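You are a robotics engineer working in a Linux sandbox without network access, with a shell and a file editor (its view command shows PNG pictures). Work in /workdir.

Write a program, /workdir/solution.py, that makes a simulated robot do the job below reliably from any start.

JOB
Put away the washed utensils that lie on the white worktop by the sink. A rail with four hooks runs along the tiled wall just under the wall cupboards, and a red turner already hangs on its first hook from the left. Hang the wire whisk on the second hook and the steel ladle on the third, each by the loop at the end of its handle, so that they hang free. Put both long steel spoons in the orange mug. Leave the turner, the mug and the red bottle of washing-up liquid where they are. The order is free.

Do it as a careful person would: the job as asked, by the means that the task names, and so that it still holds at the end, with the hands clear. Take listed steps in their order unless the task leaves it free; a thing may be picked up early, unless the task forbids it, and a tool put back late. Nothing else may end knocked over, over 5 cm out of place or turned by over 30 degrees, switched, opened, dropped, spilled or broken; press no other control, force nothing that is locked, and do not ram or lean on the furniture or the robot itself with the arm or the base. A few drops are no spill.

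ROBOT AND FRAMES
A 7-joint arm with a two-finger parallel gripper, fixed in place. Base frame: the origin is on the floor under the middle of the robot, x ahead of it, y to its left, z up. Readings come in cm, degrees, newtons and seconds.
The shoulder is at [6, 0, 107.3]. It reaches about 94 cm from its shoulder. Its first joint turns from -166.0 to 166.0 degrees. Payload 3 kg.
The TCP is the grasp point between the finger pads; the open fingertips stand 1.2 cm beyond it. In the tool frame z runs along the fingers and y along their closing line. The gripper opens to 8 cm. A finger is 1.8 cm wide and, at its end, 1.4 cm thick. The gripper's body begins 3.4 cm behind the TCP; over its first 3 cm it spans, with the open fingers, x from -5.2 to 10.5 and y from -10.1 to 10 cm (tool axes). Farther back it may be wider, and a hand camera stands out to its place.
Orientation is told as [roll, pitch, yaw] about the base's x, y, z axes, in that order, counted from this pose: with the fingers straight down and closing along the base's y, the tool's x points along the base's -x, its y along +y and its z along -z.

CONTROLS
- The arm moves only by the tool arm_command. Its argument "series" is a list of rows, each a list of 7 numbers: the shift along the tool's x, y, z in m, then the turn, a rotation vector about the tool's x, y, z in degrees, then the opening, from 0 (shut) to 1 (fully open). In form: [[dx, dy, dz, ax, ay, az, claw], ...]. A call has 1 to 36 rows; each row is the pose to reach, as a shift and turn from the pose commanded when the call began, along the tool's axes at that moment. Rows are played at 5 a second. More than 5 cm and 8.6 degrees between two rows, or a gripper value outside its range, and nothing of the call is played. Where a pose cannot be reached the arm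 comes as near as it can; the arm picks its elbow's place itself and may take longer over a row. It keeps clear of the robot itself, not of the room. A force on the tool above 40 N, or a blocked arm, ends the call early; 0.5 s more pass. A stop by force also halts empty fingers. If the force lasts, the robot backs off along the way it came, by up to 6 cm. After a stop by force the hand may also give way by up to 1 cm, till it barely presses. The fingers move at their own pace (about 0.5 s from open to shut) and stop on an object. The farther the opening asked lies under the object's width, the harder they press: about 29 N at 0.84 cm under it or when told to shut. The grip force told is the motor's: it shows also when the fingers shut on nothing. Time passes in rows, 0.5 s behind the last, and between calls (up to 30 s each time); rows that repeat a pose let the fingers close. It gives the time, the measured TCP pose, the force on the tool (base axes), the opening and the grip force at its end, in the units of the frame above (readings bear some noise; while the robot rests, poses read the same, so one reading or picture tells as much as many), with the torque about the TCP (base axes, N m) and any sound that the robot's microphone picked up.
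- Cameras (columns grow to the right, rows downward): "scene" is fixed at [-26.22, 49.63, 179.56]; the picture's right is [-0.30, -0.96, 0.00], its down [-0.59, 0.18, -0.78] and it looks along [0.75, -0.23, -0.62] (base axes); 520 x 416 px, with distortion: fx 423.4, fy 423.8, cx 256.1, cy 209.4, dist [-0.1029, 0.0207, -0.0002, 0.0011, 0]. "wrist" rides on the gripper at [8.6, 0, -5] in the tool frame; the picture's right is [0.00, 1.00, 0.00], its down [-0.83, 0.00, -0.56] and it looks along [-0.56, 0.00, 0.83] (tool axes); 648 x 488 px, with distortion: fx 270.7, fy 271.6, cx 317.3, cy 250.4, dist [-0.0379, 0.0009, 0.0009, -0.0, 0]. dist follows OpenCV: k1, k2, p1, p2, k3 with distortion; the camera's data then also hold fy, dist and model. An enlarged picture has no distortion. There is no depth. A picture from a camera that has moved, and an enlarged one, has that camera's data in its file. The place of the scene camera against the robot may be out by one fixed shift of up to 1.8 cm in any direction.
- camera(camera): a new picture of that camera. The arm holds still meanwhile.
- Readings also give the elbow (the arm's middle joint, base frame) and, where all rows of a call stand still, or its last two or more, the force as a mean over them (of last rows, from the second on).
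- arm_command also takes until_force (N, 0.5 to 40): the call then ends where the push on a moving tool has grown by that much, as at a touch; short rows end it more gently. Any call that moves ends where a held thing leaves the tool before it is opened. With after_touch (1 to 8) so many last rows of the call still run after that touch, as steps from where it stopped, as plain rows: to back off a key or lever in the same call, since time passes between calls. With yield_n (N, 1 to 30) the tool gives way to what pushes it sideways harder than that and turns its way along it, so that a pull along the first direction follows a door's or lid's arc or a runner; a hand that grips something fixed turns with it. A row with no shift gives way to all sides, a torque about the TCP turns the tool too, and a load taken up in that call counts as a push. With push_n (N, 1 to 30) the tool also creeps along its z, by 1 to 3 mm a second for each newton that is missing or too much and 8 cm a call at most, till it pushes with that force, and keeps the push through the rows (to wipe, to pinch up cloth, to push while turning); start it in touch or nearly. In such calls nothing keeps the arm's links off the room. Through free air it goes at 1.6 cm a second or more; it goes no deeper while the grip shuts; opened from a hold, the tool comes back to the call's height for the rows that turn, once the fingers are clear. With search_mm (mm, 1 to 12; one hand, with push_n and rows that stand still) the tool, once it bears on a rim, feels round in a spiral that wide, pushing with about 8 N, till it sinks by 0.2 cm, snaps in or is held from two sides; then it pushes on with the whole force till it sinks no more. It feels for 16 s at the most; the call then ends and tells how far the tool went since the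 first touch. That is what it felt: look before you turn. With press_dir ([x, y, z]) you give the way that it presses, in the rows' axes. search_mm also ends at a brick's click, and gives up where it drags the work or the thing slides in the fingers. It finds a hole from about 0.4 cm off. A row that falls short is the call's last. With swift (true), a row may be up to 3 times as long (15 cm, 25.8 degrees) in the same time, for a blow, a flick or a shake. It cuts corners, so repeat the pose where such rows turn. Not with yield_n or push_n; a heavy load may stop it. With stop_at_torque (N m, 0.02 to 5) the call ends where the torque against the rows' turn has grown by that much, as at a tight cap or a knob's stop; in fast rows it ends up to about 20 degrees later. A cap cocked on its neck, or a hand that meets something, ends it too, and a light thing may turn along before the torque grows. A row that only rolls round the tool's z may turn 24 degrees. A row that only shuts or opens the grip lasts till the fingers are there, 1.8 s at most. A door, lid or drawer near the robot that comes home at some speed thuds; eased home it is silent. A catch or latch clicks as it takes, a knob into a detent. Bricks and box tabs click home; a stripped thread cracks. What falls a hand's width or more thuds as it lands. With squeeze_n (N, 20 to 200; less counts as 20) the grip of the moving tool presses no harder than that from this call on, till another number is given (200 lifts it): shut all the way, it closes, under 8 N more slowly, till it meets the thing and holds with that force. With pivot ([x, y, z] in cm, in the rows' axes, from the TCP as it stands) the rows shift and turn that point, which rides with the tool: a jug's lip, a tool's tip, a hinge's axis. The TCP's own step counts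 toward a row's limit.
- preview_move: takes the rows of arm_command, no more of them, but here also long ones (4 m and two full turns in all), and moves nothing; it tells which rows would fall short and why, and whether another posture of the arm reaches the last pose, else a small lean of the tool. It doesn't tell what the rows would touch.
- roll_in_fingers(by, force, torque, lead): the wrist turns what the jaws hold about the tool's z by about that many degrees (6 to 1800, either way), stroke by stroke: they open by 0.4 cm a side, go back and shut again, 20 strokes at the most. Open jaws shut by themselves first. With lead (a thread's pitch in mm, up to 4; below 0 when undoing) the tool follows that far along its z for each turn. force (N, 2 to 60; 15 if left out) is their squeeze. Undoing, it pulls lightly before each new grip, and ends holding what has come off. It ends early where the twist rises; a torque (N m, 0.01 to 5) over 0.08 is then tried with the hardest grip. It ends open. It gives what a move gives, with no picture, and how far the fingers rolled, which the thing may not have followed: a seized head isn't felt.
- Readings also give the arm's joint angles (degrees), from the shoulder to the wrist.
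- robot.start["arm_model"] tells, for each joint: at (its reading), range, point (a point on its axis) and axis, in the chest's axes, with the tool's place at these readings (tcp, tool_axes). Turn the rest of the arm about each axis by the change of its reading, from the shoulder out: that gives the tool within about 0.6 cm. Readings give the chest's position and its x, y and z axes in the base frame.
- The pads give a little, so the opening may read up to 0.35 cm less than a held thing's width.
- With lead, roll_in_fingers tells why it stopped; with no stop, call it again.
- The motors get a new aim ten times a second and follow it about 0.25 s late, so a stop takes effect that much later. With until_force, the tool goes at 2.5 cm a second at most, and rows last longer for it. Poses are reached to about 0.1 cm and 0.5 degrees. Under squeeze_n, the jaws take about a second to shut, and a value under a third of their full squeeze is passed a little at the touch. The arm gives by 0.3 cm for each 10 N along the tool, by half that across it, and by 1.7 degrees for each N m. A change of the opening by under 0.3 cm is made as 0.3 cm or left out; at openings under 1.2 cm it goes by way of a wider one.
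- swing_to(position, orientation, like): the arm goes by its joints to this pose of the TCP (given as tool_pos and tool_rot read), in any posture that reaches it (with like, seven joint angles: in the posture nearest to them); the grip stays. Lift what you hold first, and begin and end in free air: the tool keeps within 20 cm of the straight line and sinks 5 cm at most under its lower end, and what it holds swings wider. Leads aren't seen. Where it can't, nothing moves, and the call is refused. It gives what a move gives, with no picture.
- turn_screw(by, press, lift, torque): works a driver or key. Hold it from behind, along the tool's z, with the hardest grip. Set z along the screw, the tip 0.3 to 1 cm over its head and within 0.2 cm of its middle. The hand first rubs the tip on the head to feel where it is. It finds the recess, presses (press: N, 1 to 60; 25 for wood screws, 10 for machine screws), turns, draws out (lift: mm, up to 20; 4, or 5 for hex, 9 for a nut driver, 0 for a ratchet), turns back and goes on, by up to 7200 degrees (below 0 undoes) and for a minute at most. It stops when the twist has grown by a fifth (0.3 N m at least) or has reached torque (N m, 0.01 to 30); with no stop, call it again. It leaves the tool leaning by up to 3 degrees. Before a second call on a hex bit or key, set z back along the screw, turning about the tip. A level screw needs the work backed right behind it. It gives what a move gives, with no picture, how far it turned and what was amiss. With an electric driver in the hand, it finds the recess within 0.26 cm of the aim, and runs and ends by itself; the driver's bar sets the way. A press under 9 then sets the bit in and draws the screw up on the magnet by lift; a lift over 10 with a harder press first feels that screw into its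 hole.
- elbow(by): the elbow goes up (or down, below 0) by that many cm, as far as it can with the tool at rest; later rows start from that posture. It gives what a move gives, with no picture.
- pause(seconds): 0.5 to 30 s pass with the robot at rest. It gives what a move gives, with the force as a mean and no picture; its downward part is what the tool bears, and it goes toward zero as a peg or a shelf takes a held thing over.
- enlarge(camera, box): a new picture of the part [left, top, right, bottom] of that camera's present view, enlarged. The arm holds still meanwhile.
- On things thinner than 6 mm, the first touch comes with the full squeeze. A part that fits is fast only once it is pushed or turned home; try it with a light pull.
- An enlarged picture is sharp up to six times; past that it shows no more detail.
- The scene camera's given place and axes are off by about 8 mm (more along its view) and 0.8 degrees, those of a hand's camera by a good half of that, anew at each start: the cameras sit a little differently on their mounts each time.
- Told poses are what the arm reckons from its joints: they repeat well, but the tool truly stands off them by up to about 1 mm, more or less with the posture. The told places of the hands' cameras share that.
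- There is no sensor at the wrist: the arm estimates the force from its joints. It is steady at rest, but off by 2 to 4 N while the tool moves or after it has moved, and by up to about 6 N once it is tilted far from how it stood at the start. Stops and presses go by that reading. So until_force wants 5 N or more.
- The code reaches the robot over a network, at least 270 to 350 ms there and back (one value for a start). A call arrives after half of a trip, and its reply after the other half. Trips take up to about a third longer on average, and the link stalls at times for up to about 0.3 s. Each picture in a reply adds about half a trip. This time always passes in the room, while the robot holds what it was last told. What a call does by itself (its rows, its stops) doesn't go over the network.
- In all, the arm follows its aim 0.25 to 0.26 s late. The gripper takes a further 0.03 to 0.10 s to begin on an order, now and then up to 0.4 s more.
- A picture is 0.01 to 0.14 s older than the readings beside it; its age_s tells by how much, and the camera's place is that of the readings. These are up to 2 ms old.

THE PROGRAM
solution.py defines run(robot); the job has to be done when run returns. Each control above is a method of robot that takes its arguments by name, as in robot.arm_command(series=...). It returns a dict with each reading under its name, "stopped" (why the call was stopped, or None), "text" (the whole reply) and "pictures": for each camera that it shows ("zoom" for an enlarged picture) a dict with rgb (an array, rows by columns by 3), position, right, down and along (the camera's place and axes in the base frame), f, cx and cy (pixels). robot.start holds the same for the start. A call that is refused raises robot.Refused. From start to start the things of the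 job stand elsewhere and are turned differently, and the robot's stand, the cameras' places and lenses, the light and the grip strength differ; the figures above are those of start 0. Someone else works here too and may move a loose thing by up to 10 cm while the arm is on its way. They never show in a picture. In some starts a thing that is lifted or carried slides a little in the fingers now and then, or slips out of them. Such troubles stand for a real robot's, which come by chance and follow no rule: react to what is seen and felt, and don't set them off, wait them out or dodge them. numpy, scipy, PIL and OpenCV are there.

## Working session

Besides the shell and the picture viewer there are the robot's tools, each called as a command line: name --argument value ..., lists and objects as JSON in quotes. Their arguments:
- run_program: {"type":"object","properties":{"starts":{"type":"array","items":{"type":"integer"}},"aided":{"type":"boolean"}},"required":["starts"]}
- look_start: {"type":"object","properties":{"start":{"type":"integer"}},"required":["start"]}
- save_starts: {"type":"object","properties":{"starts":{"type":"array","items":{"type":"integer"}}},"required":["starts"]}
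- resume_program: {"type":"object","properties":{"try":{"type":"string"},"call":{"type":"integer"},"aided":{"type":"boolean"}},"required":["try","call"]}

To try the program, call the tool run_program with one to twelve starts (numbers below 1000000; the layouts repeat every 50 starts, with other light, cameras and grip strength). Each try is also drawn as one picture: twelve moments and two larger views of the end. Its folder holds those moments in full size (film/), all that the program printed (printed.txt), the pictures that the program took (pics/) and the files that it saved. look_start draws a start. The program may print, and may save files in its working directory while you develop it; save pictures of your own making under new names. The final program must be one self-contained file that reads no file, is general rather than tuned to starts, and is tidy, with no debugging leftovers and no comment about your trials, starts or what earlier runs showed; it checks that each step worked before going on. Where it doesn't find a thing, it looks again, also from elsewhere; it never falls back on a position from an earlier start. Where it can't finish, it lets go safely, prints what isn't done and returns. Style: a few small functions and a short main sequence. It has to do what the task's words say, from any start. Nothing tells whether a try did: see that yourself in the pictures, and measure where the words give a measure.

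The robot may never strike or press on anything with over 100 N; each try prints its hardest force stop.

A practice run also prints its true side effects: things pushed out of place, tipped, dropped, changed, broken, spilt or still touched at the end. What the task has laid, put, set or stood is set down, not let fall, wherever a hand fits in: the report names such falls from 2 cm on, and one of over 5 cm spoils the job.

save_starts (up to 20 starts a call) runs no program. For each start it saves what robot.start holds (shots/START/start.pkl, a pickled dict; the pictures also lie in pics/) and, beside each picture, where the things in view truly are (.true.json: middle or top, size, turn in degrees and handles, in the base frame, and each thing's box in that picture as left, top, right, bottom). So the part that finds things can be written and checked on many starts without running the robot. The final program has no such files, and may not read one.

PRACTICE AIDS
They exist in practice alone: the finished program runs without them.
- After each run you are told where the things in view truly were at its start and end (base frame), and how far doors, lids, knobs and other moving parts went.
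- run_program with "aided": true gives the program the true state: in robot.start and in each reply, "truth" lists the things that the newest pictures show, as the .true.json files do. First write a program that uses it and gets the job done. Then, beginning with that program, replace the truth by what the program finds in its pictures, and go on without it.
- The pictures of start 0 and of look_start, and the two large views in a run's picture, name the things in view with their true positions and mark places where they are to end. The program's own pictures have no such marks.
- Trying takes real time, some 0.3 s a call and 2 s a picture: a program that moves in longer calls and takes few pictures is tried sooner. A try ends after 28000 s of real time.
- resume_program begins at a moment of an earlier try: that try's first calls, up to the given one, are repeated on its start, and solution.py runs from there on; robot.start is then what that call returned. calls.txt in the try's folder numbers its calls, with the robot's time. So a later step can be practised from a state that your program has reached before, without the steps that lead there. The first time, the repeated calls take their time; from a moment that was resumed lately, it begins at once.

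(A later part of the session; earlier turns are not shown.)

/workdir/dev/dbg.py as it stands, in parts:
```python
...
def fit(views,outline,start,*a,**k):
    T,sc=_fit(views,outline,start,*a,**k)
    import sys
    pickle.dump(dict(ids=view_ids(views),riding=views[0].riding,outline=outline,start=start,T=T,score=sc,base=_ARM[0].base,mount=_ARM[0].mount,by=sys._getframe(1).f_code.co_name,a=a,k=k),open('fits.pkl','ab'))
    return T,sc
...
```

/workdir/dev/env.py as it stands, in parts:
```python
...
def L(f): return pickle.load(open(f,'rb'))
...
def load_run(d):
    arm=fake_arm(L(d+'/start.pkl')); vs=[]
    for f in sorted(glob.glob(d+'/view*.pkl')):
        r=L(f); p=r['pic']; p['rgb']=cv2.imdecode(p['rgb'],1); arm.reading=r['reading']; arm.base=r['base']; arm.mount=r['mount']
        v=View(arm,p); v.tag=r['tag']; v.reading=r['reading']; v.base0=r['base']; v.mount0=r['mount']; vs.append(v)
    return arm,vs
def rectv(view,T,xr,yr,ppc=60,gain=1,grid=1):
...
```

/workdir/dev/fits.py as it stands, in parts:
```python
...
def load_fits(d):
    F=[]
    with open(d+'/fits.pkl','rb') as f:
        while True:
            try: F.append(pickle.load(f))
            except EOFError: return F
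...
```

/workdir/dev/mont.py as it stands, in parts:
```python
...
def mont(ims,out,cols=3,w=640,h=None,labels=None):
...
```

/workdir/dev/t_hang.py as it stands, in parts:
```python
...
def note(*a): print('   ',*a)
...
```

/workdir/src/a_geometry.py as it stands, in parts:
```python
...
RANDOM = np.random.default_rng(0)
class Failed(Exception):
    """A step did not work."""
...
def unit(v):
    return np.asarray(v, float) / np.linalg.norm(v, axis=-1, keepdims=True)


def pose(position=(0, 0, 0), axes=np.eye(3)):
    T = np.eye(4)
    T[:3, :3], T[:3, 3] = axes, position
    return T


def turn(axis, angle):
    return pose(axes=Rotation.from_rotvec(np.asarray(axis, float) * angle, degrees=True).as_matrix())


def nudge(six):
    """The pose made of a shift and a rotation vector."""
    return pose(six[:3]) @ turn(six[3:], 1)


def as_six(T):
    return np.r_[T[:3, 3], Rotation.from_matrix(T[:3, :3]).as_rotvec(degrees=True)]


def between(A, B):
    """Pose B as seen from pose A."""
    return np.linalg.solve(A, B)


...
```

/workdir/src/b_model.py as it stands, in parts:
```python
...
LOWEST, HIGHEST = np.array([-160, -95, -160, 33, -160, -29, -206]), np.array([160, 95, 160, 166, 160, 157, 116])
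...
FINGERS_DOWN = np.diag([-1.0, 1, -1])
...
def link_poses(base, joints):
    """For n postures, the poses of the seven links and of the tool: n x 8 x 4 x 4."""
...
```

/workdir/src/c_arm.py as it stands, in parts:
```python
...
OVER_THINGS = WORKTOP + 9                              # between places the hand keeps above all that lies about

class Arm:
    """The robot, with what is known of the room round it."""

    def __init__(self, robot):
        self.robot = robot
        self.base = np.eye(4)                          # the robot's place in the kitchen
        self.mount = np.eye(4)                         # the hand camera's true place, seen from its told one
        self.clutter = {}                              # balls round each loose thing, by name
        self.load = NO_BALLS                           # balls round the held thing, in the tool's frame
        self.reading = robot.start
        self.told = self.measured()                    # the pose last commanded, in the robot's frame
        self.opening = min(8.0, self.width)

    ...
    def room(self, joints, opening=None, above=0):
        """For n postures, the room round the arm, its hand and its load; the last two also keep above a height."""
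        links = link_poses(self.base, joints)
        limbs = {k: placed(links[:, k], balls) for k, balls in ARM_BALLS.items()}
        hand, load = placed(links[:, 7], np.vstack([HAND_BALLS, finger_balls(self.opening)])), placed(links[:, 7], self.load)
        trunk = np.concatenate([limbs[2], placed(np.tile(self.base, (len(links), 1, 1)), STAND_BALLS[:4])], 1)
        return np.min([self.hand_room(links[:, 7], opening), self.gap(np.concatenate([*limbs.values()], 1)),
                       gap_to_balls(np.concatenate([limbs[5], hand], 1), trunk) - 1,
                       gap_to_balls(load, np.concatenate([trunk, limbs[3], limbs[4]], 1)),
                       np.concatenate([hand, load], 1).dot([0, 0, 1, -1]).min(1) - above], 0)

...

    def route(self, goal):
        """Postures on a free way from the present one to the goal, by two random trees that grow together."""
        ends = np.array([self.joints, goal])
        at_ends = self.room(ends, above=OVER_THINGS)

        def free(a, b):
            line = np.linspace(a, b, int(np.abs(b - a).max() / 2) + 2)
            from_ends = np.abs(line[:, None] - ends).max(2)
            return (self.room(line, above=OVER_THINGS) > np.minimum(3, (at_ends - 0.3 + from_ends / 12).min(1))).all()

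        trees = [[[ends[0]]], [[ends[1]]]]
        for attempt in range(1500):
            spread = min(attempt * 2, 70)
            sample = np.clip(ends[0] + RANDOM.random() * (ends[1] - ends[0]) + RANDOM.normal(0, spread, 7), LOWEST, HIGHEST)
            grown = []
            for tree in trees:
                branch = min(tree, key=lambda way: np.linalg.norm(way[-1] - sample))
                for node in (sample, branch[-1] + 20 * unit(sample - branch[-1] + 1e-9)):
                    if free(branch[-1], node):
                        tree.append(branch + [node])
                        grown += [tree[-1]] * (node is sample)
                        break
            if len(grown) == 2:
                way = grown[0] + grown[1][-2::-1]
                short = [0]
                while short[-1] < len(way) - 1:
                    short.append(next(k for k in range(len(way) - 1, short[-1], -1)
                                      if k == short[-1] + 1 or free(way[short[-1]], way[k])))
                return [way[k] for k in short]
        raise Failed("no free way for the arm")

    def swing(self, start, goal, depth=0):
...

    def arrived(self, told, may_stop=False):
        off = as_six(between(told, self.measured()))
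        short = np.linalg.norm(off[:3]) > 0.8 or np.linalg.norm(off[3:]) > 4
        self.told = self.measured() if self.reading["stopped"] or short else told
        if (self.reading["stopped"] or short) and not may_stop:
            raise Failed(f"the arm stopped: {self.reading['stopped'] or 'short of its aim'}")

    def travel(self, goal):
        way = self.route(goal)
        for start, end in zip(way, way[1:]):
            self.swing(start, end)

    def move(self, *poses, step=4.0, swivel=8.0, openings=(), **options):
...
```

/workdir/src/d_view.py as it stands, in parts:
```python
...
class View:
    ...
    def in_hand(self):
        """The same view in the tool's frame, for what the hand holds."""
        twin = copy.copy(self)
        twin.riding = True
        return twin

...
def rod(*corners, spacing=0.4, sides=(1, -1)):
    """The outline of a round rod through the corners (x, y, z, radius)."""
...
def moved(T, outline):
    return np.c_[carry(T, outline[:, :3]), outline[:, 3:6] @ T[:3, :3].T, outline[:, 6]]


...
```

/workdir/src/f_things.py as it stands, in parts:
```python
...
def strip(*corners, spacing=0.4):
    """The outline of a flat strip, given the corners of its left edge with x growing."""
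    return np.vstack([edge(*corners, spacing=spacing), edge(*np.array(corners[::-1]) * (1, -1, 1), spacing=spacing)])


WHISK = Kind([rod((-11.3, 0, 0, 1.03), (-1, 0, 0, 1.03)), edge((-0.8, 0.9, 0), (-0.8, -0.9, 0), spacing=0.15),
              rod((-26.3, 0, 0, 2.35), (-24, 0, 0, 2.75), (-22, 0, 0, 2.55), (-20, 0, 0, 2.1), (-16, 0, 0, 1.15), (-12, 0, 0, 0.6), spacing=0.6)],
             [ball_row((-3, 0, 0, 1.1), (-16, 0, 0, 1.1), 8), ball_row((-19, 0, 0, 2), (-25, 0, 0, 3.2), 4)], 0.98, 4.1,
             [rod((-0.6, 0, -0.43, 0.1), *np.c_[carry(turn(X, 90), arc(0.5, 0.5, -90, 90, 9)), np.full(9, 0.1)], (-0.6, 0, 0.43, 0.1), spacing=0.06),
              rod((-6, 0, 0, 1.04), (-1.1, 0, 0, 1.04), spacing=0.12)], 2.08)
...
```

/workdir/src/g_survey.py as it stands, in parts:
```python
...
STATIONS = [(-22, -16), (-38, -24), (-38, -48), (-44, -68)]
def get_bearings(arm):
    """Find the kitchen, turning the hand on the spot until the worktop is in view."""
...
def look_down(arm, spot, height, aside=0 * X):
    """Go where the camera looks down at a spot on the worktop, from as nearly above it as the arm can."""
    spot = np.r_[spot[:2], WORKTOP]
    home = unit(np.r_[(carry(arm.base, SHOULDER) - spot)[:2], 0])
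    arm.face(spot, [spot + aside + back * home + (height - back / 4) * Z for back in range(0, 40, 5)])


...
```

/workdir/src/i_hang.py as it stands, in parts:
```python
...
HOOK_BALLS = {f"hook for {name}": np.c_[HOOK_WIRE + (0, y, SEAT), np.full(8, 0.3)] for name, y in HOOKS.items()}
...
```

```bash
cd /workdir/dev && python fits.py ../runs/014_start16; ls ../runs/014_start16 | head -80; tail -20 ../runs/014_start6/printed.txt; cat ../runs/014_start6/calls.txt | cut -c1-250
```

```text
0 calibrate [0] 1.59 [-0.06  0.29  0.46  0.   -0.    0.11]
7 calibrate [1, 2, 3, 4] 0.96 [ 0.03  0.04 -0.01  0.   -0.    0.21]
8 refine_kitchen [1, 2, 3, 4] 0.42 [0.15 0.02 0.   0.   0.   0.04]
18 settle [4] 0.66 [ 0.08  0.02  0.    0.   -0.    1.86]
19 settle [4] 0.21 [-0.27 -0.24  0.    0.    0.   -0.96]
20 settle [4] 0.08 [-0.44 -0.4   0.    0.    0.   -1.66]
30 settle [4] 0.27 [-0.81 -0.    0.    0.   -0.    0.28]
31 settle [4] 0.25 [-1.2  -0.08  0.    0.   -0.   -0.23]
32 settle [4] 0.16 [0.34 0.08 0.   0.   0.   2.97]
42 settle [4] 0.76 [ 1.45  0.19  0.    0.    0.   -2.39]
43 settle [4] 0.69 [-2.45  0.44  0.    0.    0.   -5.33]
44 settle [4] 0.35 [-1.18  0.03  0.    0.    0.   -1.48]
54 settle [4] 0.31 [ 0.04  0.05  0.    0.    0.   -0.54]
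55 settle [4] 0.13 [-0.28  0.31  0.    0.   -0.   -2.64]
56 settle [4] 0.37 [0.42 0.05 0.   0.   0.   0.55]
66 settle [4] 0.73 [-0.73  0.1   0.    0.    0.   -0.58]
67 settle [4] 0.61 [ 0.83  0.28  0.    0.   -0.   -2.71]
68 settle [4] 0.67 [ 1.64 -0.01  0.    0.    0.    2.31]
69 find_hook [5, 6] 0.64 [-0.37  0.15  0.23  0.    0.    0.  ]
70 settle [7] 0.64 [-0.17  0.17  0.    0.    0.    0.37]
71 settle [9] 0.37 [ 0.03 -0.11  0.    0.    0.    0.49]
72 find_loop [8, 10] 0.68 [ 0.01 -0.02  0.17 17.57  0.05  0.19]
73 <genexpr> [8, 10] 0.60 [ 0.01  0.   -0.   -0.28  0.21 -0.02]
74 <genexpr> [8, 10] 0.60 [  0.01   0.01  -0.   -36.21  -0.03   0.1 ]
75 <genexpr> [8, 10] 0.44 [  0.02  -0.02  -0.01 -44.14  -0.49   0.26]
76 <genexpr> [8, 10] 0.43 [  0.06   0.01   0.03 -21.2   -0.38   0.12]
77 <genexpr> [8, 10] 0.60 [ 0.01  0.   -0.   35.47  0.05  0.04]
78 settle [11] 0.71 [-0.05  0.04  0.    0.    0.   -1.25]
79 settle [12] 0.63 [-0.07 -0.    0.    0.    0.    0.43]
80 see_held [13] 0.95 [ 0.01  0.11  0.05 -3.16 -0.26 -0.03]
81 see_held [14] 0.84 [ 0.26  0.13 -0.   -0.14  5.06 -0.74]
82 thread_whisk [15, 16] 0.27 [0.1  0.31 0.07 0.   0.   0.  ]
83 see_held [17] 0.74 [ 0.09 -0.09 -0.1  -0.31  2.72  1.25]
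84 see_held [20] 0.84 [ 0.25  0.03 -0.04  0.31  2.32 -0.22]
85 see_held [23] 0.82 [-0.02  0.03  0.02 -0.49 -0.26 -0.17]
86 see_held [26] 0.85 [-0.01  0.02 -0.01 -0.31  0.19 -0.07]
87 see_held [29] 0.85 [ 0.03 -0.    0.   -0.09  0.16 -0.03]
calls.txt
film
film.png
fits.pkl
log.txt
pics
printed.txt
solution.py
start.pkl
view000.pkl
view001.pkl
view002.pkl
view003.pkl
view004.pkl
view005.pkl
view006.pkl
view007.pkl
view008.pkl
view009.pkl
view010.pkl
view011.pkl
view012.pkl
view013.pkl
view014.pkl
view015.pkl
view016.pkl
view017.pkl
view018.pkl
view019.pkl
view020.pkl
view021.pkl
view022.pkl
view023.pkl
view024.pkl
view025.pkl
view026.pkl
view027.pkl
view028.pkl
view029.pkl
view030.pkl
view031.pkl
    arm.face(spot, [spot + aside + back * home + (height - back / 4) * Z for back in range(0, 40, 5)])
    ~~~~~~~~^^^^^^^^^^^^^^^^^^^^^^^^^^^^^^^^^^^^^^^^^^^^^^^^^^^^^^^^^^^^^^^^^^^^^^^^^^^^^^^^^^^^^^^^^^
  File "solution.py", line 382, in face
    return self.travel(joints[np.argmin(self.strain(joints) + np.abs(joints - self.joints).mean(1) / 25)])
           ~~~~~~~~~~~^^^^^^^^^^^^^^^^^^^^^^^^^^^^^^^^^^^^^^^^^^^^^^^^^^^^^^^^^^^^^^^^^^^^^^^^^^^^^^^^^^^^
  File "solution.py", line 338, in travel
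    self.swing(start, end)
    ~~~~~~~~~~^^^^^^^^^^^^
  File "solution.py", line 326, in swing
    self.swing((start + goal) / 2, goal, depth + 1)
    ~~~~~~~~~~^^^^^^^^^^^^^^^^^^^^^^^^^^^^^^^^^^^^^
  File "solution.py", line 325, in swing
    self.swing(start, (start + goal) / 2, depth + 1)
    ~~~~~~~~~~^^^^^^^^^^^^^^^^^^^^^^^^^^^^^^^^^^^^^^
  File "solution.py", line 325, in swing
    self.swing(start, (start + goal) / 2, depth + 1)
    ~~~~~~~~~~^^^^^^^^^^^^^^^^^^^^^^^^^^^^^^^^^^^^^^
  File "solution.py", line 324, in swing
    raise Failed(f"the arm refused a way: {refusal}")
<run_path>.Failed: the arm refused a way: it found no way there; nothing moved
1 0.2 s camera
2 7.2 s swing_to
```

```bash
cd /workdir/dev && python fits.py ../runs/014_start16 3 620 80 81 82 83 v18 v19 84 v22
```

```text
(no output)
```

View /workdir/v/a.png

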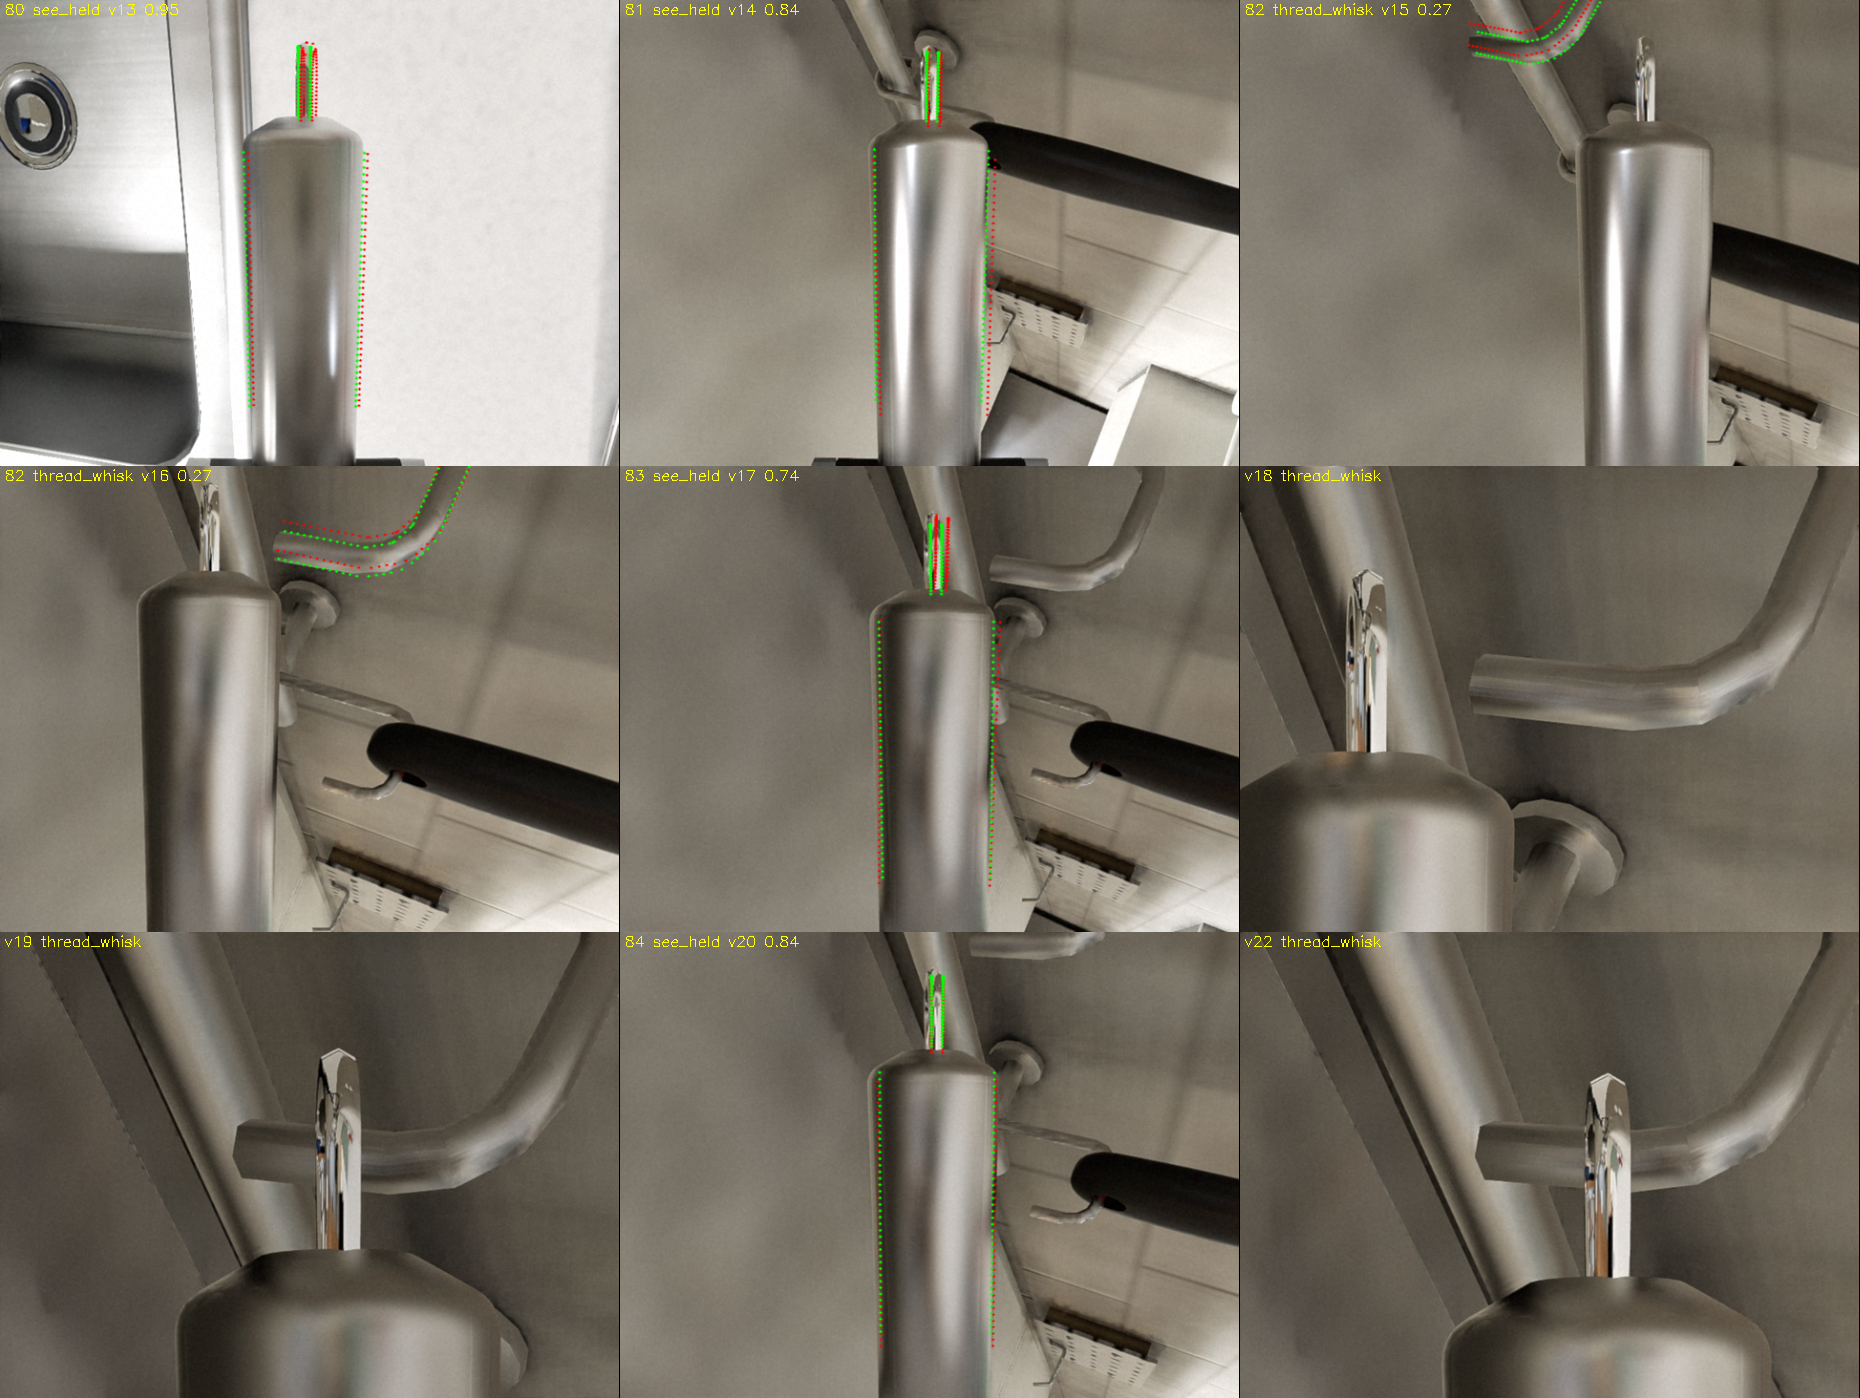

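```bash
cd /workdir/dev && cat > t_sil.py <<'E'
from fits import *
ims=[];lab=[]
for d in sorted(glob.glob('../runs/01[234]_*')):
    try: F=load_fits(d)
    except Exception: continue
    H=[f for f in F if f['by']=='see_held' and f['outline'].shape[0]>100 and np.abs(f['outline'][:,6]).max()>1]
    if not H: continue
    arm,vs=load_run(d); f=H[0]; arm.base,arm.mount=f['base'],f['mount']; v=vs[f['ids'][0]].in_hand()
    off=f['outline'][0,:3]-WHISK.end[0,:3]
    T=f['start']@pose(off); roll=np.degrees(np.arctan2(T[1,2],T[1,1])); 
    T=T@turn(X,np.degrees(np.arctan(T[1,2]/T[1,1])))
    print(d,len(H),as_six(T),T[1,:3])
    ims.append(rectv(v,T,(-4,1.2),(-1.5,1.5),ppc=150,grid=.5)); lab.append(d[8:])
mont(ims,'/workdir/v/a.png',2,780,450,labels=lab)
E
python t_sil.py
```

```text
../runs/014_start16 7 [   7.44    0.      3.37 -177.26   -0.    -31.28] [ 0. -1.  0.]
../runs/014_start4 4 [  7.35   0.     3.36 177.22  -0.    31.53] [ 0. -1. -0.]
```

View /workdir/v/a.png

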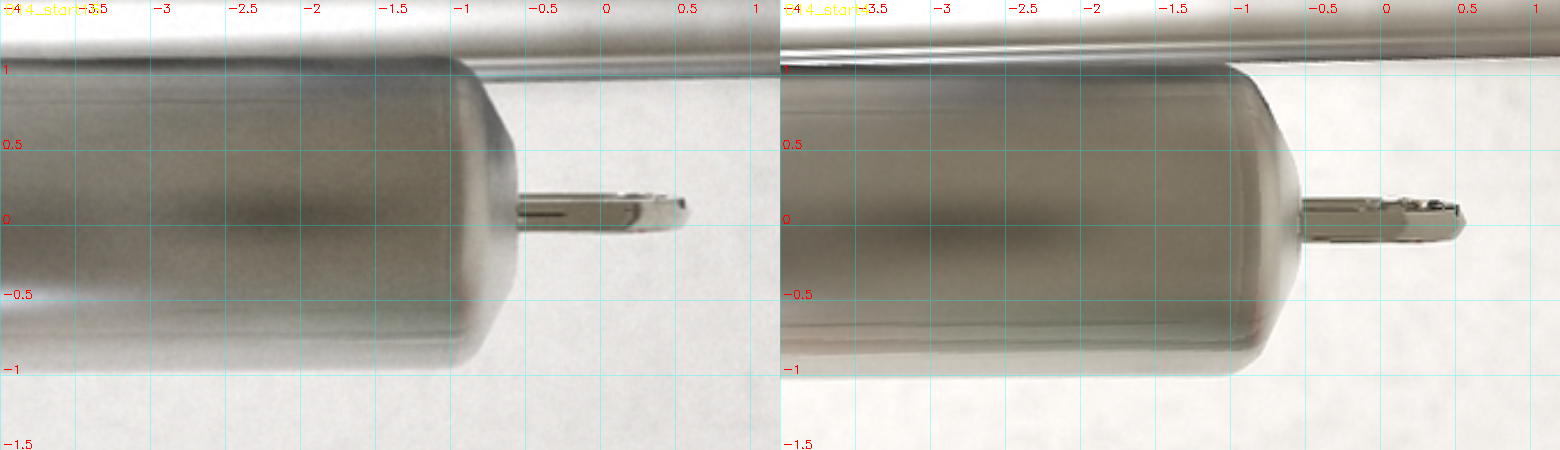

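```bash
cd /workdir/dev && cat > t_sil2.py <<'E'
from fits import *
DOME=[(-1.1,1.04,0),(-0.97,1.02,0),(-0.85,0.92,0),(-0.6,0.5,0),(-0.54,0.2,0)]
def model(ws,wd,wl):
    return np.vstack([rod((-5.5,0,0,1.04),(-1.1,0,0,1.04),spacing=ws),strip(*DOME,spacing=wd),strip((-0.5,0.12,0),(0.42,0.12,0),(0.6,0.02,0),spacing=wl)])
data=[]
for d in sorted(glob.glob('../runs/014_*')):
    try: F=load_fits(d)
    except Exception: continue
    H=[f for f in F if f['by']=='see_held' and f['outline'].shape[0]>100 and np.abs(f['outline'][:,6]).max()>1]
    if not H: continue
    arm,vs=load_run(d); f=H[0]; arm.base,arm.mount=f['base'],f['mount']
    T=f['start']@pose(f['outline'][0,:3]-WHISK.end[0,:3]); T=T@turn(X,np.degrees(np.arctan(T[1,2]/T[1,1])))
    data+=[(d[8:],T,vs[h['ids'][0]].in_hand()) for h in H]
rng=np.random.default_rng(1)
for name,M,blur,fl in [('a',model(.1,.04,.1),1.2,1),('b',model(.2,.03,.2),1.2,1),('c',model(.1,.04,.1),0.8,1)]:
  print(name)
  for d,T,v in data:
    pinch=pose(np.linalg.inv(T)[:3,3]); out=[]
    for k in range(3):
        s=T@pinch@nudge(rng.normal(0,(.3,0,.1,0,4,0))*(k>0))
        G,sc=fit([v],moved(np.linalg.inv(pinch),M),s,(.4,.05,.15,0,4,.3),blur,flipped=fl); G=G@np.linalg.inv(pinch)
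        out.append(np.r_[between(T,G)[:3,3],sc])
    G,sc=fit([v],M,T,(.03,.05,.02,0,0,.3),blur,flipped=fl,tries=1)
    print(d,v.tag,*out,'tight',between(T,G)[:3,3],'%.2f'%sc)
E
python t_sil2.py
```

```text
a
014_start16 see_held [0.01 0.09 0.06 1.15] [0.01 0.09 0.04 1.14] [0.01 0.09 0.06 1.14] tight [0.01 0.09 0.05] 1.12
014_start16 see_held [ 0.1   0.13 -0.29  0.84] [ 0.1   0.13 -0.28  0.83] [ 0.11  0.12 -0.4   0.84] tight [0.04 0.15 0.03] 0.76
014_start16 see_held [ 0.12  0.21 -0.49  0.8 ] [ 0.11  0.22 -0.45  0.8 ] [ 0.11  0.22 -0.46  0.8 ] tight [ 0.09  0.23 -0.07] 0.76
014_start16 see_held [ 0.14  0.21 -1.02  0.83] [ 0.1   0.26 -0.66  0.87] [ 0.1   0.26 -0.67  0.87] tight [ 0.05  0.23 -0.01] 0.81
014_start16 see_held [ 0.12  0.29 -0.35  0.91] [ 0.12  0.29 -0.34  0.9 ] [ 0.12  0.29 -0.34  0.91] tight [ 0.06  0.22 -0.02] 0.73
014_start16 see_held [ 0.11  0.29 -0.28  0.92] [ 0.12  0.29 -0.31  0.93] [ 0.1   0.27 -0.08  0.79] tight [0.09 0.24 0.  ] 0.78
014_start16 see_held [ 0.12  0.28 -0.32  0.92] [ 0.12  0.28 -0.33  0.92] [ 0.19  0.2  -1.14  0.8 ] tight [ 0.1   0.23 -0.02] 0.77
014_start4 see_held [ 0.01  0.05 -0.04  1.09] [ 0.02  0.05 -0.05  1.09] [ 0.01  0.05 -0.02  1.08] tight [-0.    0.05  0.03] 1.07
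014_start4 see_held [ 0.17  0.15 -0.61  0.84] [ 0.18  0.15 -0.64  0.85] [ 0.18  0.15 -0.64  0.84] tight [0.01 0.15 0.06] 0.79
014_start4 see_held [0.04 0.15 0.06 0.93] [0.04 0.15 0.06 0.93] [0.04 0.15 0.05 0.93] tight [0.04 0.15 0.05] 0.91
014_start4 see_held [ 0.03  0.26 -0.11  1.03] [ 0.07  0.27 -0.3   0.84] [ 0.03  0.26 -0.11  1.02] tight [ 0.02  0.26 -0.03] 0.97
b
014_start16 see_held [0.   0.09 0.09 1.11] [0.   0.09 0.1  1.11] [0.   0.09 0.09 1.11] tight [0.01 0.09 0.05] 1.09
014_start16 see_held [ 0.12  0.13 -0.39  0.82] [ 0.12  0.13 -0.38  0.82] [ 0.12  0.13 -0.39  0.81] tight [0.05 0.15 0.02] 0.73
014_start16 see_held [ 0.13  0.28 -0.49  0.84] [ 0.11  0.28 -0.33  0.83] [ 0.13  0.28 -0.51  0.83] tight [ 0.08  0.23 -0.05] 0.79
014_start16 see_held [ 0.11  0.26 -0.69  0.8 ] [ 0.08  0.29 -0.31  0.87] [ 0.08  0.29 -0.34  0.88] tight [ 0.04  0.26 -0.02] 0.73
014_start16 see_held [ 0.12  0.28 -0.32  0.84] [ 0.12  0.28 -0.31  0.83] [ 0.12  0.28 -0.32  0.84] tight [ 0.06  0.22 -0.01] 0.66
014_start16 see_held [ 0.12  0.29 -0.29  0.87] [ 0.12  0.29 -0.29  0.87] [ 0.12  0.29 -0.29  0.87] tight [0.09 0.24 0.03] 0.76
014_start16 see_held [0.09 0.25 0.02 0.78] [ 0.12  0.28 -0.31  0.86] [ 0.12  0.28 -0.3   0.86] tight [ 0.1   0.23 -0.01] 0.75
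014_start4 see_held [ 0.01  0.05 -0.03  1.  ] [ 0.01  0.05 -0.04  1.  ] [-0.01  0.05  0.08  0.99] tight [0.   0.05 0.02] 0.99
014_start4 see_held [ 0.19  0.13 -0.69  0.81] [ 0.21  0.13 -0.75  0.8 ] [ 0.19  0.13 -0.71  0.8 ] tight [0.01 0.16 0.04] 0.73
014_start4 see_held [0.05 0.15 0.03 0.91] [0.05 0.15 0.01 0.91] [0.05 0.15 0.03 0.91] tight [ 0.07  0.15 -0.06] 0.82
014_start4 see_held [ 0.03  0.26 -0.09  1.  ] [ 0.03  0.25 -0.1   1.  ] [ 0.03  0.26 -0.1   1.  ] tight [ 0.02  0.26 -0.04] 0.95
c
014_start16 see_held [0.01 0.09 0.04 0.98] [0.01 0.09 0.05 0.97] [0.01 0.09 0.04 0.97] tight [0.01 0.09 0.04] 0.96
014_start16 see_held [ 0.09  0.15 -0.24  0.75] [ 0.09  0.15 -0.24  0.75] [ 0.09  0.15 -0.25  0.75] tight [0.06 0.17 0.01] 0.68
014_start16 see_held [ 0.09  0.24 -0.05  0.7 ] [ 0.09  0.23 -0.04  0.7 ] [ 0.12  0.22 -0.46  0.68] tight [ 0.09  0.23 -0.04] 0.53
014_start16 see_held [0.04 0.23 0.08 0.74] [ 0.15  0.21 -1.17  0.64] [ 0.08  0.28 -0.29  0.75] tight [ 0.05  0.25 -0.02] 0.68
014_start16 see_held [ 0.12  0.28 -0.34  0.79] [ 0.12  0.28 -0.34  0.79] [ 0.21  0.19 -1.33  0.57] tight [0.1  0.24 0.01] 0.65
014_start16 see_held [ 0.12  0.29 -0.32  0.8 ] [ 0.19  0.21 -1.12  0.62] [ 0.12  0.29 -0.3   0.79] tight [ 0.09  0.24 -0.02] 0.64
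014_start16 see_held [ 0.13  0.28 -0.36  0.8 ] [ 0.13  0.28 -0.35  0.79] [ 0.11  0.27 -0.17  0.79] tight [0.09 0.24 0.01] 0.67
014_start4 see_held [ 0.03  0.03 -0.07  0.9 ] [ 0.02  0.03 -0.06  0.89] [ 0.02  0.03 -0.06  0.9 ] tight [0.01 0.05 0.03] 0.87
014_start4 see_held [ 0.02  0.14 -0.01  0.78] [0.02 0.14 0.01 0.78] [ 0.02  0.15 -0.01  0.78] tight [0.02 0.15 0.04] 0.76
014_start4 see_held [0.05 0.14 0.01 0.85] [0.05 0.14 0.01 0.85] [0.05 0.14 0.01 0.85] tight [0.04 0.14 0.07] 0.81
014_start4 see_held [ 0.03  0.26 -0.11  0.92] [ 0.03  0.26 -0.1   0.92] [ 0.03  0.26 -0.11  0.91] tight [ 0.02  0.26 -0.04] 0.84
```

```bash
cd /workdir/dev && cat > t_ref.py <<'E'
from fits import *
d='../runs/014_start6'; arm,vs=load_run(d); print(arm.joints, as_six(arm.base))
F=load_fits(d); 
class R:
    Refused=KeyError
    start=arm.robot.start
    def camera(s,camera): 
        r=L(d+'/view000.pkl'); p=r['pic']; p['rgb']=cv2.imdecode(p['rgb'],1); return {'pictures':{'wrist':p}}
    def swing_to(s,position,orientation,like):
        print('swing',np.array(position),np.array(orientation),np.array(like))
        return dict(tool_pos=position,tool_rot=orientation,stopped=None,gripper_width=8,**{'joint angles':like})
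arm=Arm(R()); get_bearings(arm); arm.clutter.update(HOOK_BALLS); print(arm.joints)
look_down(arm,STATIONS[0],42,(-12,3,0))
E
python t_ref.py; cat ../runs/014_start6/printed.txt | head -30
```

```text
[ 47.5 -17.2   0.   63.1  -0.1 134.   47.5] [0. 0. 0. 0. 0. 0.]
[ 47.5 -17.2   0.   63.1  -0.1 134.   47.5]
swing [  3.82 -12.58 174.58] [ 84.76  -6.9  -24.82] [ 42.31 -56.1  -22.17  56.87  31.87 102.98  66.09]
swing [-35.49 -60.59 146.98] [168.8  -10.24 -14.4 ] [ 37.12 -95.   -44.33  50.64  63.85  71.95  84.69]
swing [ -7.14 -31.52 170.26] [114.93  -1.03  -8.72] [ 44.16 -75.51 -31.77  65.57  51.36  93.12  74.15]
swing [ 10.01   1.48 164.14] [59.88  6.08  4.8 ] [ 51.19 -56.02 -19.21  80.49  38.87 114.29  63.6 ]
swing [  8.53  21.43 130.9 ] [-54.49  55.05   6.05] [ 65.26 -17.03   5.91 110.34  13.89 156.63  42.52]
swing [ 19.32  41.1  123.01] [ -9.57  27.19 114.99] [ 59.48 -13.96  20.78 109.84 -18.89  99.38 -38.76]
swing [ 30.71  41.52 125.64] [-17.65  21.51 114.92] [ 52.25 -14.7   15.55 109.91 -23.72  85.43 -48.85]
Traceback (most recent call last):
  File "solution.py", line 320, in swing
    self.reading = self.robot.swing_to(position=places[-1].tolist(), orientation=angles.tolist(), like=goal.tolist())
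                   ~~~~~~~~~~~~~~~~~~~^^^^^^^^^^^^^^^^^^^^^^^^^^^^^^^^^^^^^^^^^^^^^^^^^^^^^^^^^^^^^^^^^^^^^^^^^^^^^^^
Refused: it found no way there; nothing moved

During handling of the above exception, another exception occurred:

Traceback (most recent call last):
  File "solution.py", line 1037, in run
    arm=Arm(robot); get_bearings(arm); arm.clutter.update(HOOK_BALLS); places=survey(arm,KINDS)
                                                                              ~~~~~~^^^^^^^^^^^
  File "solution.py", line 705, in survey
    look_down(arm, station, 42, (max(-12, -52 - station[0]), 3, 0))
    ~~~~~~~~~^^^^^^^^^^^^^^^^^^^^^^^^^^^^^^^^^^^^^^^^^^^^^^^^^^^^^^
  File "solution.py", line 698, in look_down
    arm.face(spot, [spot + aside + back * home + (height - back / 4) * Z for back in range(0, 40, 5)])
    ~~~~~~~~^^^^^^^^^^^^^^^^^^^^^^^^^^^^^^^^^^^^^^^^^^^^^^^^^^^^^^^^^^^^^^^^^^^^^^^^^^^^^^^^^^^^^^^^^^
  File "solution.py", line 382, in face
    return self.travel(joints[np.argmin(self.strain(joints) + np.abs(joints - self.joints).mean(1) / 25)])
           ~~~~~~~~~~~^^^^^^^^^^^^^^^^^^^^^^^^^^^^^^^^^^^^^^^^^^^^^^^^^^^^^^^^^^^^^^^^^^^^^^^^^^^^^^^^^^^^
```

View /workdir/runs/014_start6/film.png

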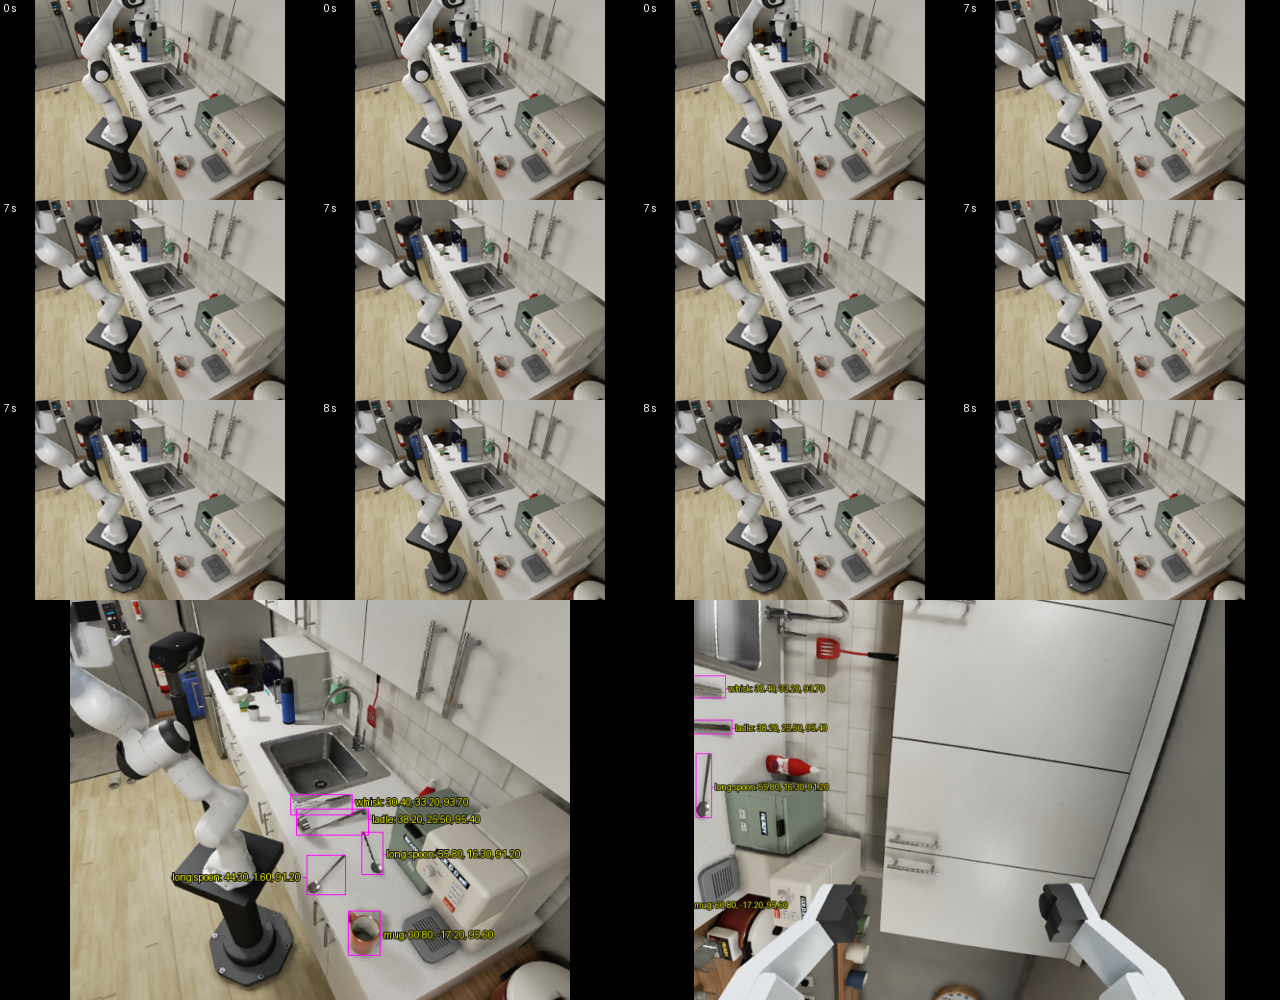

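```bash
cd /workdir && python - <<'E'
import re
p='src/c_arm.py'; s=open(p).read()
a=s.index('    def route(self, goal):'); b=s.index('    def arrived(')
s=s[:a]+'''    def route(self, goal):
        """Postures on a free way from the present one to the goal."""
        ends = np.array([self.joints, goal])
        at_ends = self.room(ends, above=OVER_THINGS)

        def free(*corners):
            line = np.vstack([np.linspace(a, b, int(np.abs(b - a).max() / 2) + 2) for a, b in zip(corners, corners[1:])])
            from_ends = np.abs(line[:, None] - ends).max(2)
            return (self.room(line, above=OVER_THINGS) > np.minimum(3, (at_ends - 0.3 + from_ends / 12).min(1))).all()

        return ends if free(*ends) else shortened(connect(ends, free), free)

    def swing(self, start, goal, depth=0):
        """Go straight in the joints, in pieces that the robot will take as they are; tells whether it did."""
        path = link_poses(np.eye(4), np.linspace(start, goal, 9))[:, 7]
        places = path[:, :3, 3]
        bulge = np.linalg.norm(places - np.linspace(places[0], places[-1], 9), axis=1).max()
        if bulge < 10 and places[:, 2].min() > places[[0, -1], 2].min() - 3:
            angles = Rotation.from_matrix(path[-1, :3, :3] @ FINGERS_DOWN).as_euler("xyz", degrees=True)
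            try:
                self.reading = self.robot.swing_to(position=places[-1].tolist(), orientation=angles.tolist(), like=goal.tolist())
                self.arrived(path[-1])
                return True
            except self.robot.Refused:
                note("refused", start, goal)
                if depth > 1:
                    self.refused.append(goal)
                    return False
        return self.swing(start, (start + goal) / 2, depth + 1) and self.swing((start + goal) / 2, goal, depth + 1)

'''+s[b:]
s=s.replace('''        way = self.route(goal)
        for start, end in zip(way, way[1:]):
            self.swing(start, end)
''','''        for _ in range(3):
            way = self.route(goal)
            if all(self.swing(start, end) for start, end in zip(way, way[1:])):
                return
        raise Failed("the arm refuses to go there")
''')
s=s.replace('''        self.reading = robot.start
''','''        self.refused = []                              # postures that the robot would not go to
        self.reading = robot.start
''')
s=s.replace('''.min(1) - above], 0)''','''.min(1) - above,
                       *[np.abs(joints - posture).max(1) / 4 - 2 for posture in self.refused]], 0)''')
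s=s.replace('''

class Arm:''','''

def connect(ends, free):
    """A chain of postures between two, by two random trees that grow together."""
    trees = [[[end]] for end in ends]
    for attempt in range(1500):
        sample = ends[0] + RANDOM.random() * (ends[1] - ends[0]) + RANDOM.normal(0, min(8 + attempt / 3, 60), 7)
        sample, reached = np.clip(sample, LOWEST, HIGHEST), []
        for tree in trees:
            branch = min(tree, key=lambda way: np.linalg.norm(way[-1] - sample))
            nearer = branch[-1] + 20 * unit(sample - branch[-1] + 1e-9)
            if free(branch[-1], sample):
                tree.append(branch + [sample])
                reached.append(tree[-1])
            elif free(branch[-1], nearer):
                tree.append(branch + [nearer])
        if len(reached) == 2:
            return reached[0] + reached[1][-2::-1]
    raise Failed("no free way for the arm")


def shortened(way, free):
    """The chain of postures, with its corners left out or pulled in as far as there is room."""
    for _ in range(30 * len(way)):
        k = RANDOM.integers(1, len(way) - 1)
        corner = way[k] + RANDOM.random(7) ** 2 * ((way[k - 1] + way[k + 1]) / 2 - way[k])
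        if len(way) > 3 and free(way[k - 1], way[k + 1]):
            del way[k]
        elif free(way[k - 1], corner, way[k + 1]):
            way[k] = corner
    return way


class Arm:''')
open(p,'w').write(s)
E
cd dev; echo "def note(*a): print(*a)
def view_ids(v): return ''" >> env.py; time python t_ref.py; cat t_grasp.py t_plan.py t_hang.py
```

```text
[ 47.5 -17.2   0.   63.1  -0.1 134.   47.5] [0. 0. 0. 0. 0. 0.]
[ 47.5 -17.2   0.   63.1  -0.1 134.   47.5]
swing [ 25.59   6.88 135.13] [-10.2   43.09  53.6 ] [ 44.67 -33.22  -0.04 110.47 -26.53 141.21 -28.05]
swing [ 28.07  15.03 128.31] [ 4.01 57.16 81.2 ] [ 46.96 -20.35   6.5  113.96 -27.37 137.25 -38.5 ]
swing [ 33.24  29.48 119.01] [  4.92  46.67 107.82] [ 49.28  -7.55  12.94 111.99 -28.21 111.91 -46.08]
swing [ 30.71  41.52 125.64] [-17.65  21.51 114.92] [ 52.25 -14.7   15.55 109.91 -23.72  85.43 -48.85]
from t_find import *
B=L('bases.pkl')
def setup(s):
    arm=fake_arm(L(f'/workdir/shots/{s}/start.pkl')); arm.base=B[s]; P={}; ts=things0(s); K=true_kitchen(ts)
    if K is not None: arm.base=np.linalg.inv(K)
    for t in ts:
        if t['name'] in KINDS:
            n=t['name'] if 'spoon' not in t['name'] else 'first spoon' if 'first spoon' not in P else 'second spoon'
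            k=KINDS[t['name']][0]; T=truth_pose(arm.base,t); T[2,3]=k.height; P[n]=T@k.lying
        if t['name']=='mug': P['mug']=arm.base@pose((*t['centre'][:2],100.2))@turn(Z,t['yaw'])@pose((-1.95,0,0))
    KK={"mug": MUG, "ladle": LADLE, "first spoon": SPOON, "second spoon": SPOON, "whisk": WHISK}
    arm.clutter={n:carry_balls(T,KK[n].balls) for n,T in P.items()}
    return arm,P
if __name__=='__main__':
  for s in range(40):
    arm,P=setup(s); out=f'{s} {len(P)}'
    for n in ('first spoon','second spoon'):
        if n not in P: continue
        own=arm.clutter.pop(n); other=[k for k in arm.clutter if 'spoon' in k]
        for k in ('whisk','ladle'): arm.clutter.pop(k,None)
        res=[]
        for yaws in ((0,),(-20,20)):
            tools=np.array([P[n]@pose((-d,0,0))@turn(Z,yw)@turn(X,180)@turn(Y,90-b)@pose((0,0,-.9)) for d in (2.5,4,5.5,7) for b in (90,100) for yw in yaws])
            res.append(arm.hand_room(tools,2.2).max())
        arm.clutter[n]=own; out+=' | %s yaw %4.0f room %.1f %.1f'%(P[n][:2,3],heading(P[n][:3,0]),*res)+(' <<<' if res[0]<.5 else '')
    print(out)
from t_grasp import *
print([j['range'] for j in L('/workdir/shots/0/start.pkl')['arm_model']['joints']] if 'joints' in L('/workdir/shots/0/start.pkl')['arm_model'] else L('/workdir/shots/0/start.pkl')['arm_model'])
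for s in range(40):
    arm,P=setup(s); out=''
    for n in ('whisk','ladle','first spoon','second spoon'):
        try:
            hold,q=plan_grip(arm,n,P[n]@turn(X,18*(n=='whisk'))); out+=' | %s %.1f %.0f s%.1f'%(n[:3],hold[0,3],np.degrees(np.arcsin(-hold[2,1])),arm.strain(q[None])[0]); del arm.clutter[n]
        except Failed as e: out+=f' | {n[:3]} FAIL {P[n][:2,3]} {heading(P[n][:3,0]):.0f}'
    print(s,out)
from t_grasp import *
def note(*a): print('   ',*a)
import t_grasp,env
env.note=note
for s in (24,3,10):
    arm,P=setup(s); arm.clutter.update(HOOK_BALLS); print(s)
    class Stop(Exception): pass
    def travel(q): print('    route',len(arm.route(q))); raise Stop
    arm.travel=travel
    for name,f,g in (('whisk',thread_whisk,grip(8,20,-4)),('ladle',thread_ladle,grip(17,0,0,1.3))):
        held=np.linalg.inv(g); k=KINDS2[name] if 0 else env.KINDS[name] if not isinstance(env.KINDS[name],tuple) else {'whisk':WHISK,'ladle':LADLE}[name]
        arm.load=carry_balls(held,k.balls[k.balls[:,0]<-5]); arm.opening=0; hook=pose((0,HOOKS[name],SEAT)); t=time.time()
        try: f(arm,held,hook)
        except Stop: pass
        except Failed as e: print(e)
        print('    %.1fs'%(time.time()-t)); arm.clutter[name]=carry_balls(hook@HANGING[name],k.balls)
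e=attitude(0,65,90,10)
for T in ladle_way(e): print(carry(T,[(.75,0,0),(0,0,.75),(-3,0,.75),(-1.2,0,-.75)]).tolist().__repr__()[:0],carry(T,[(.75,0,0),(0,0,.75),(-3,0,.75),(-1.2,0,-.75)]).ravel())
real	0m8.701s
user	0m8.630s
sys	0m0.132s
```

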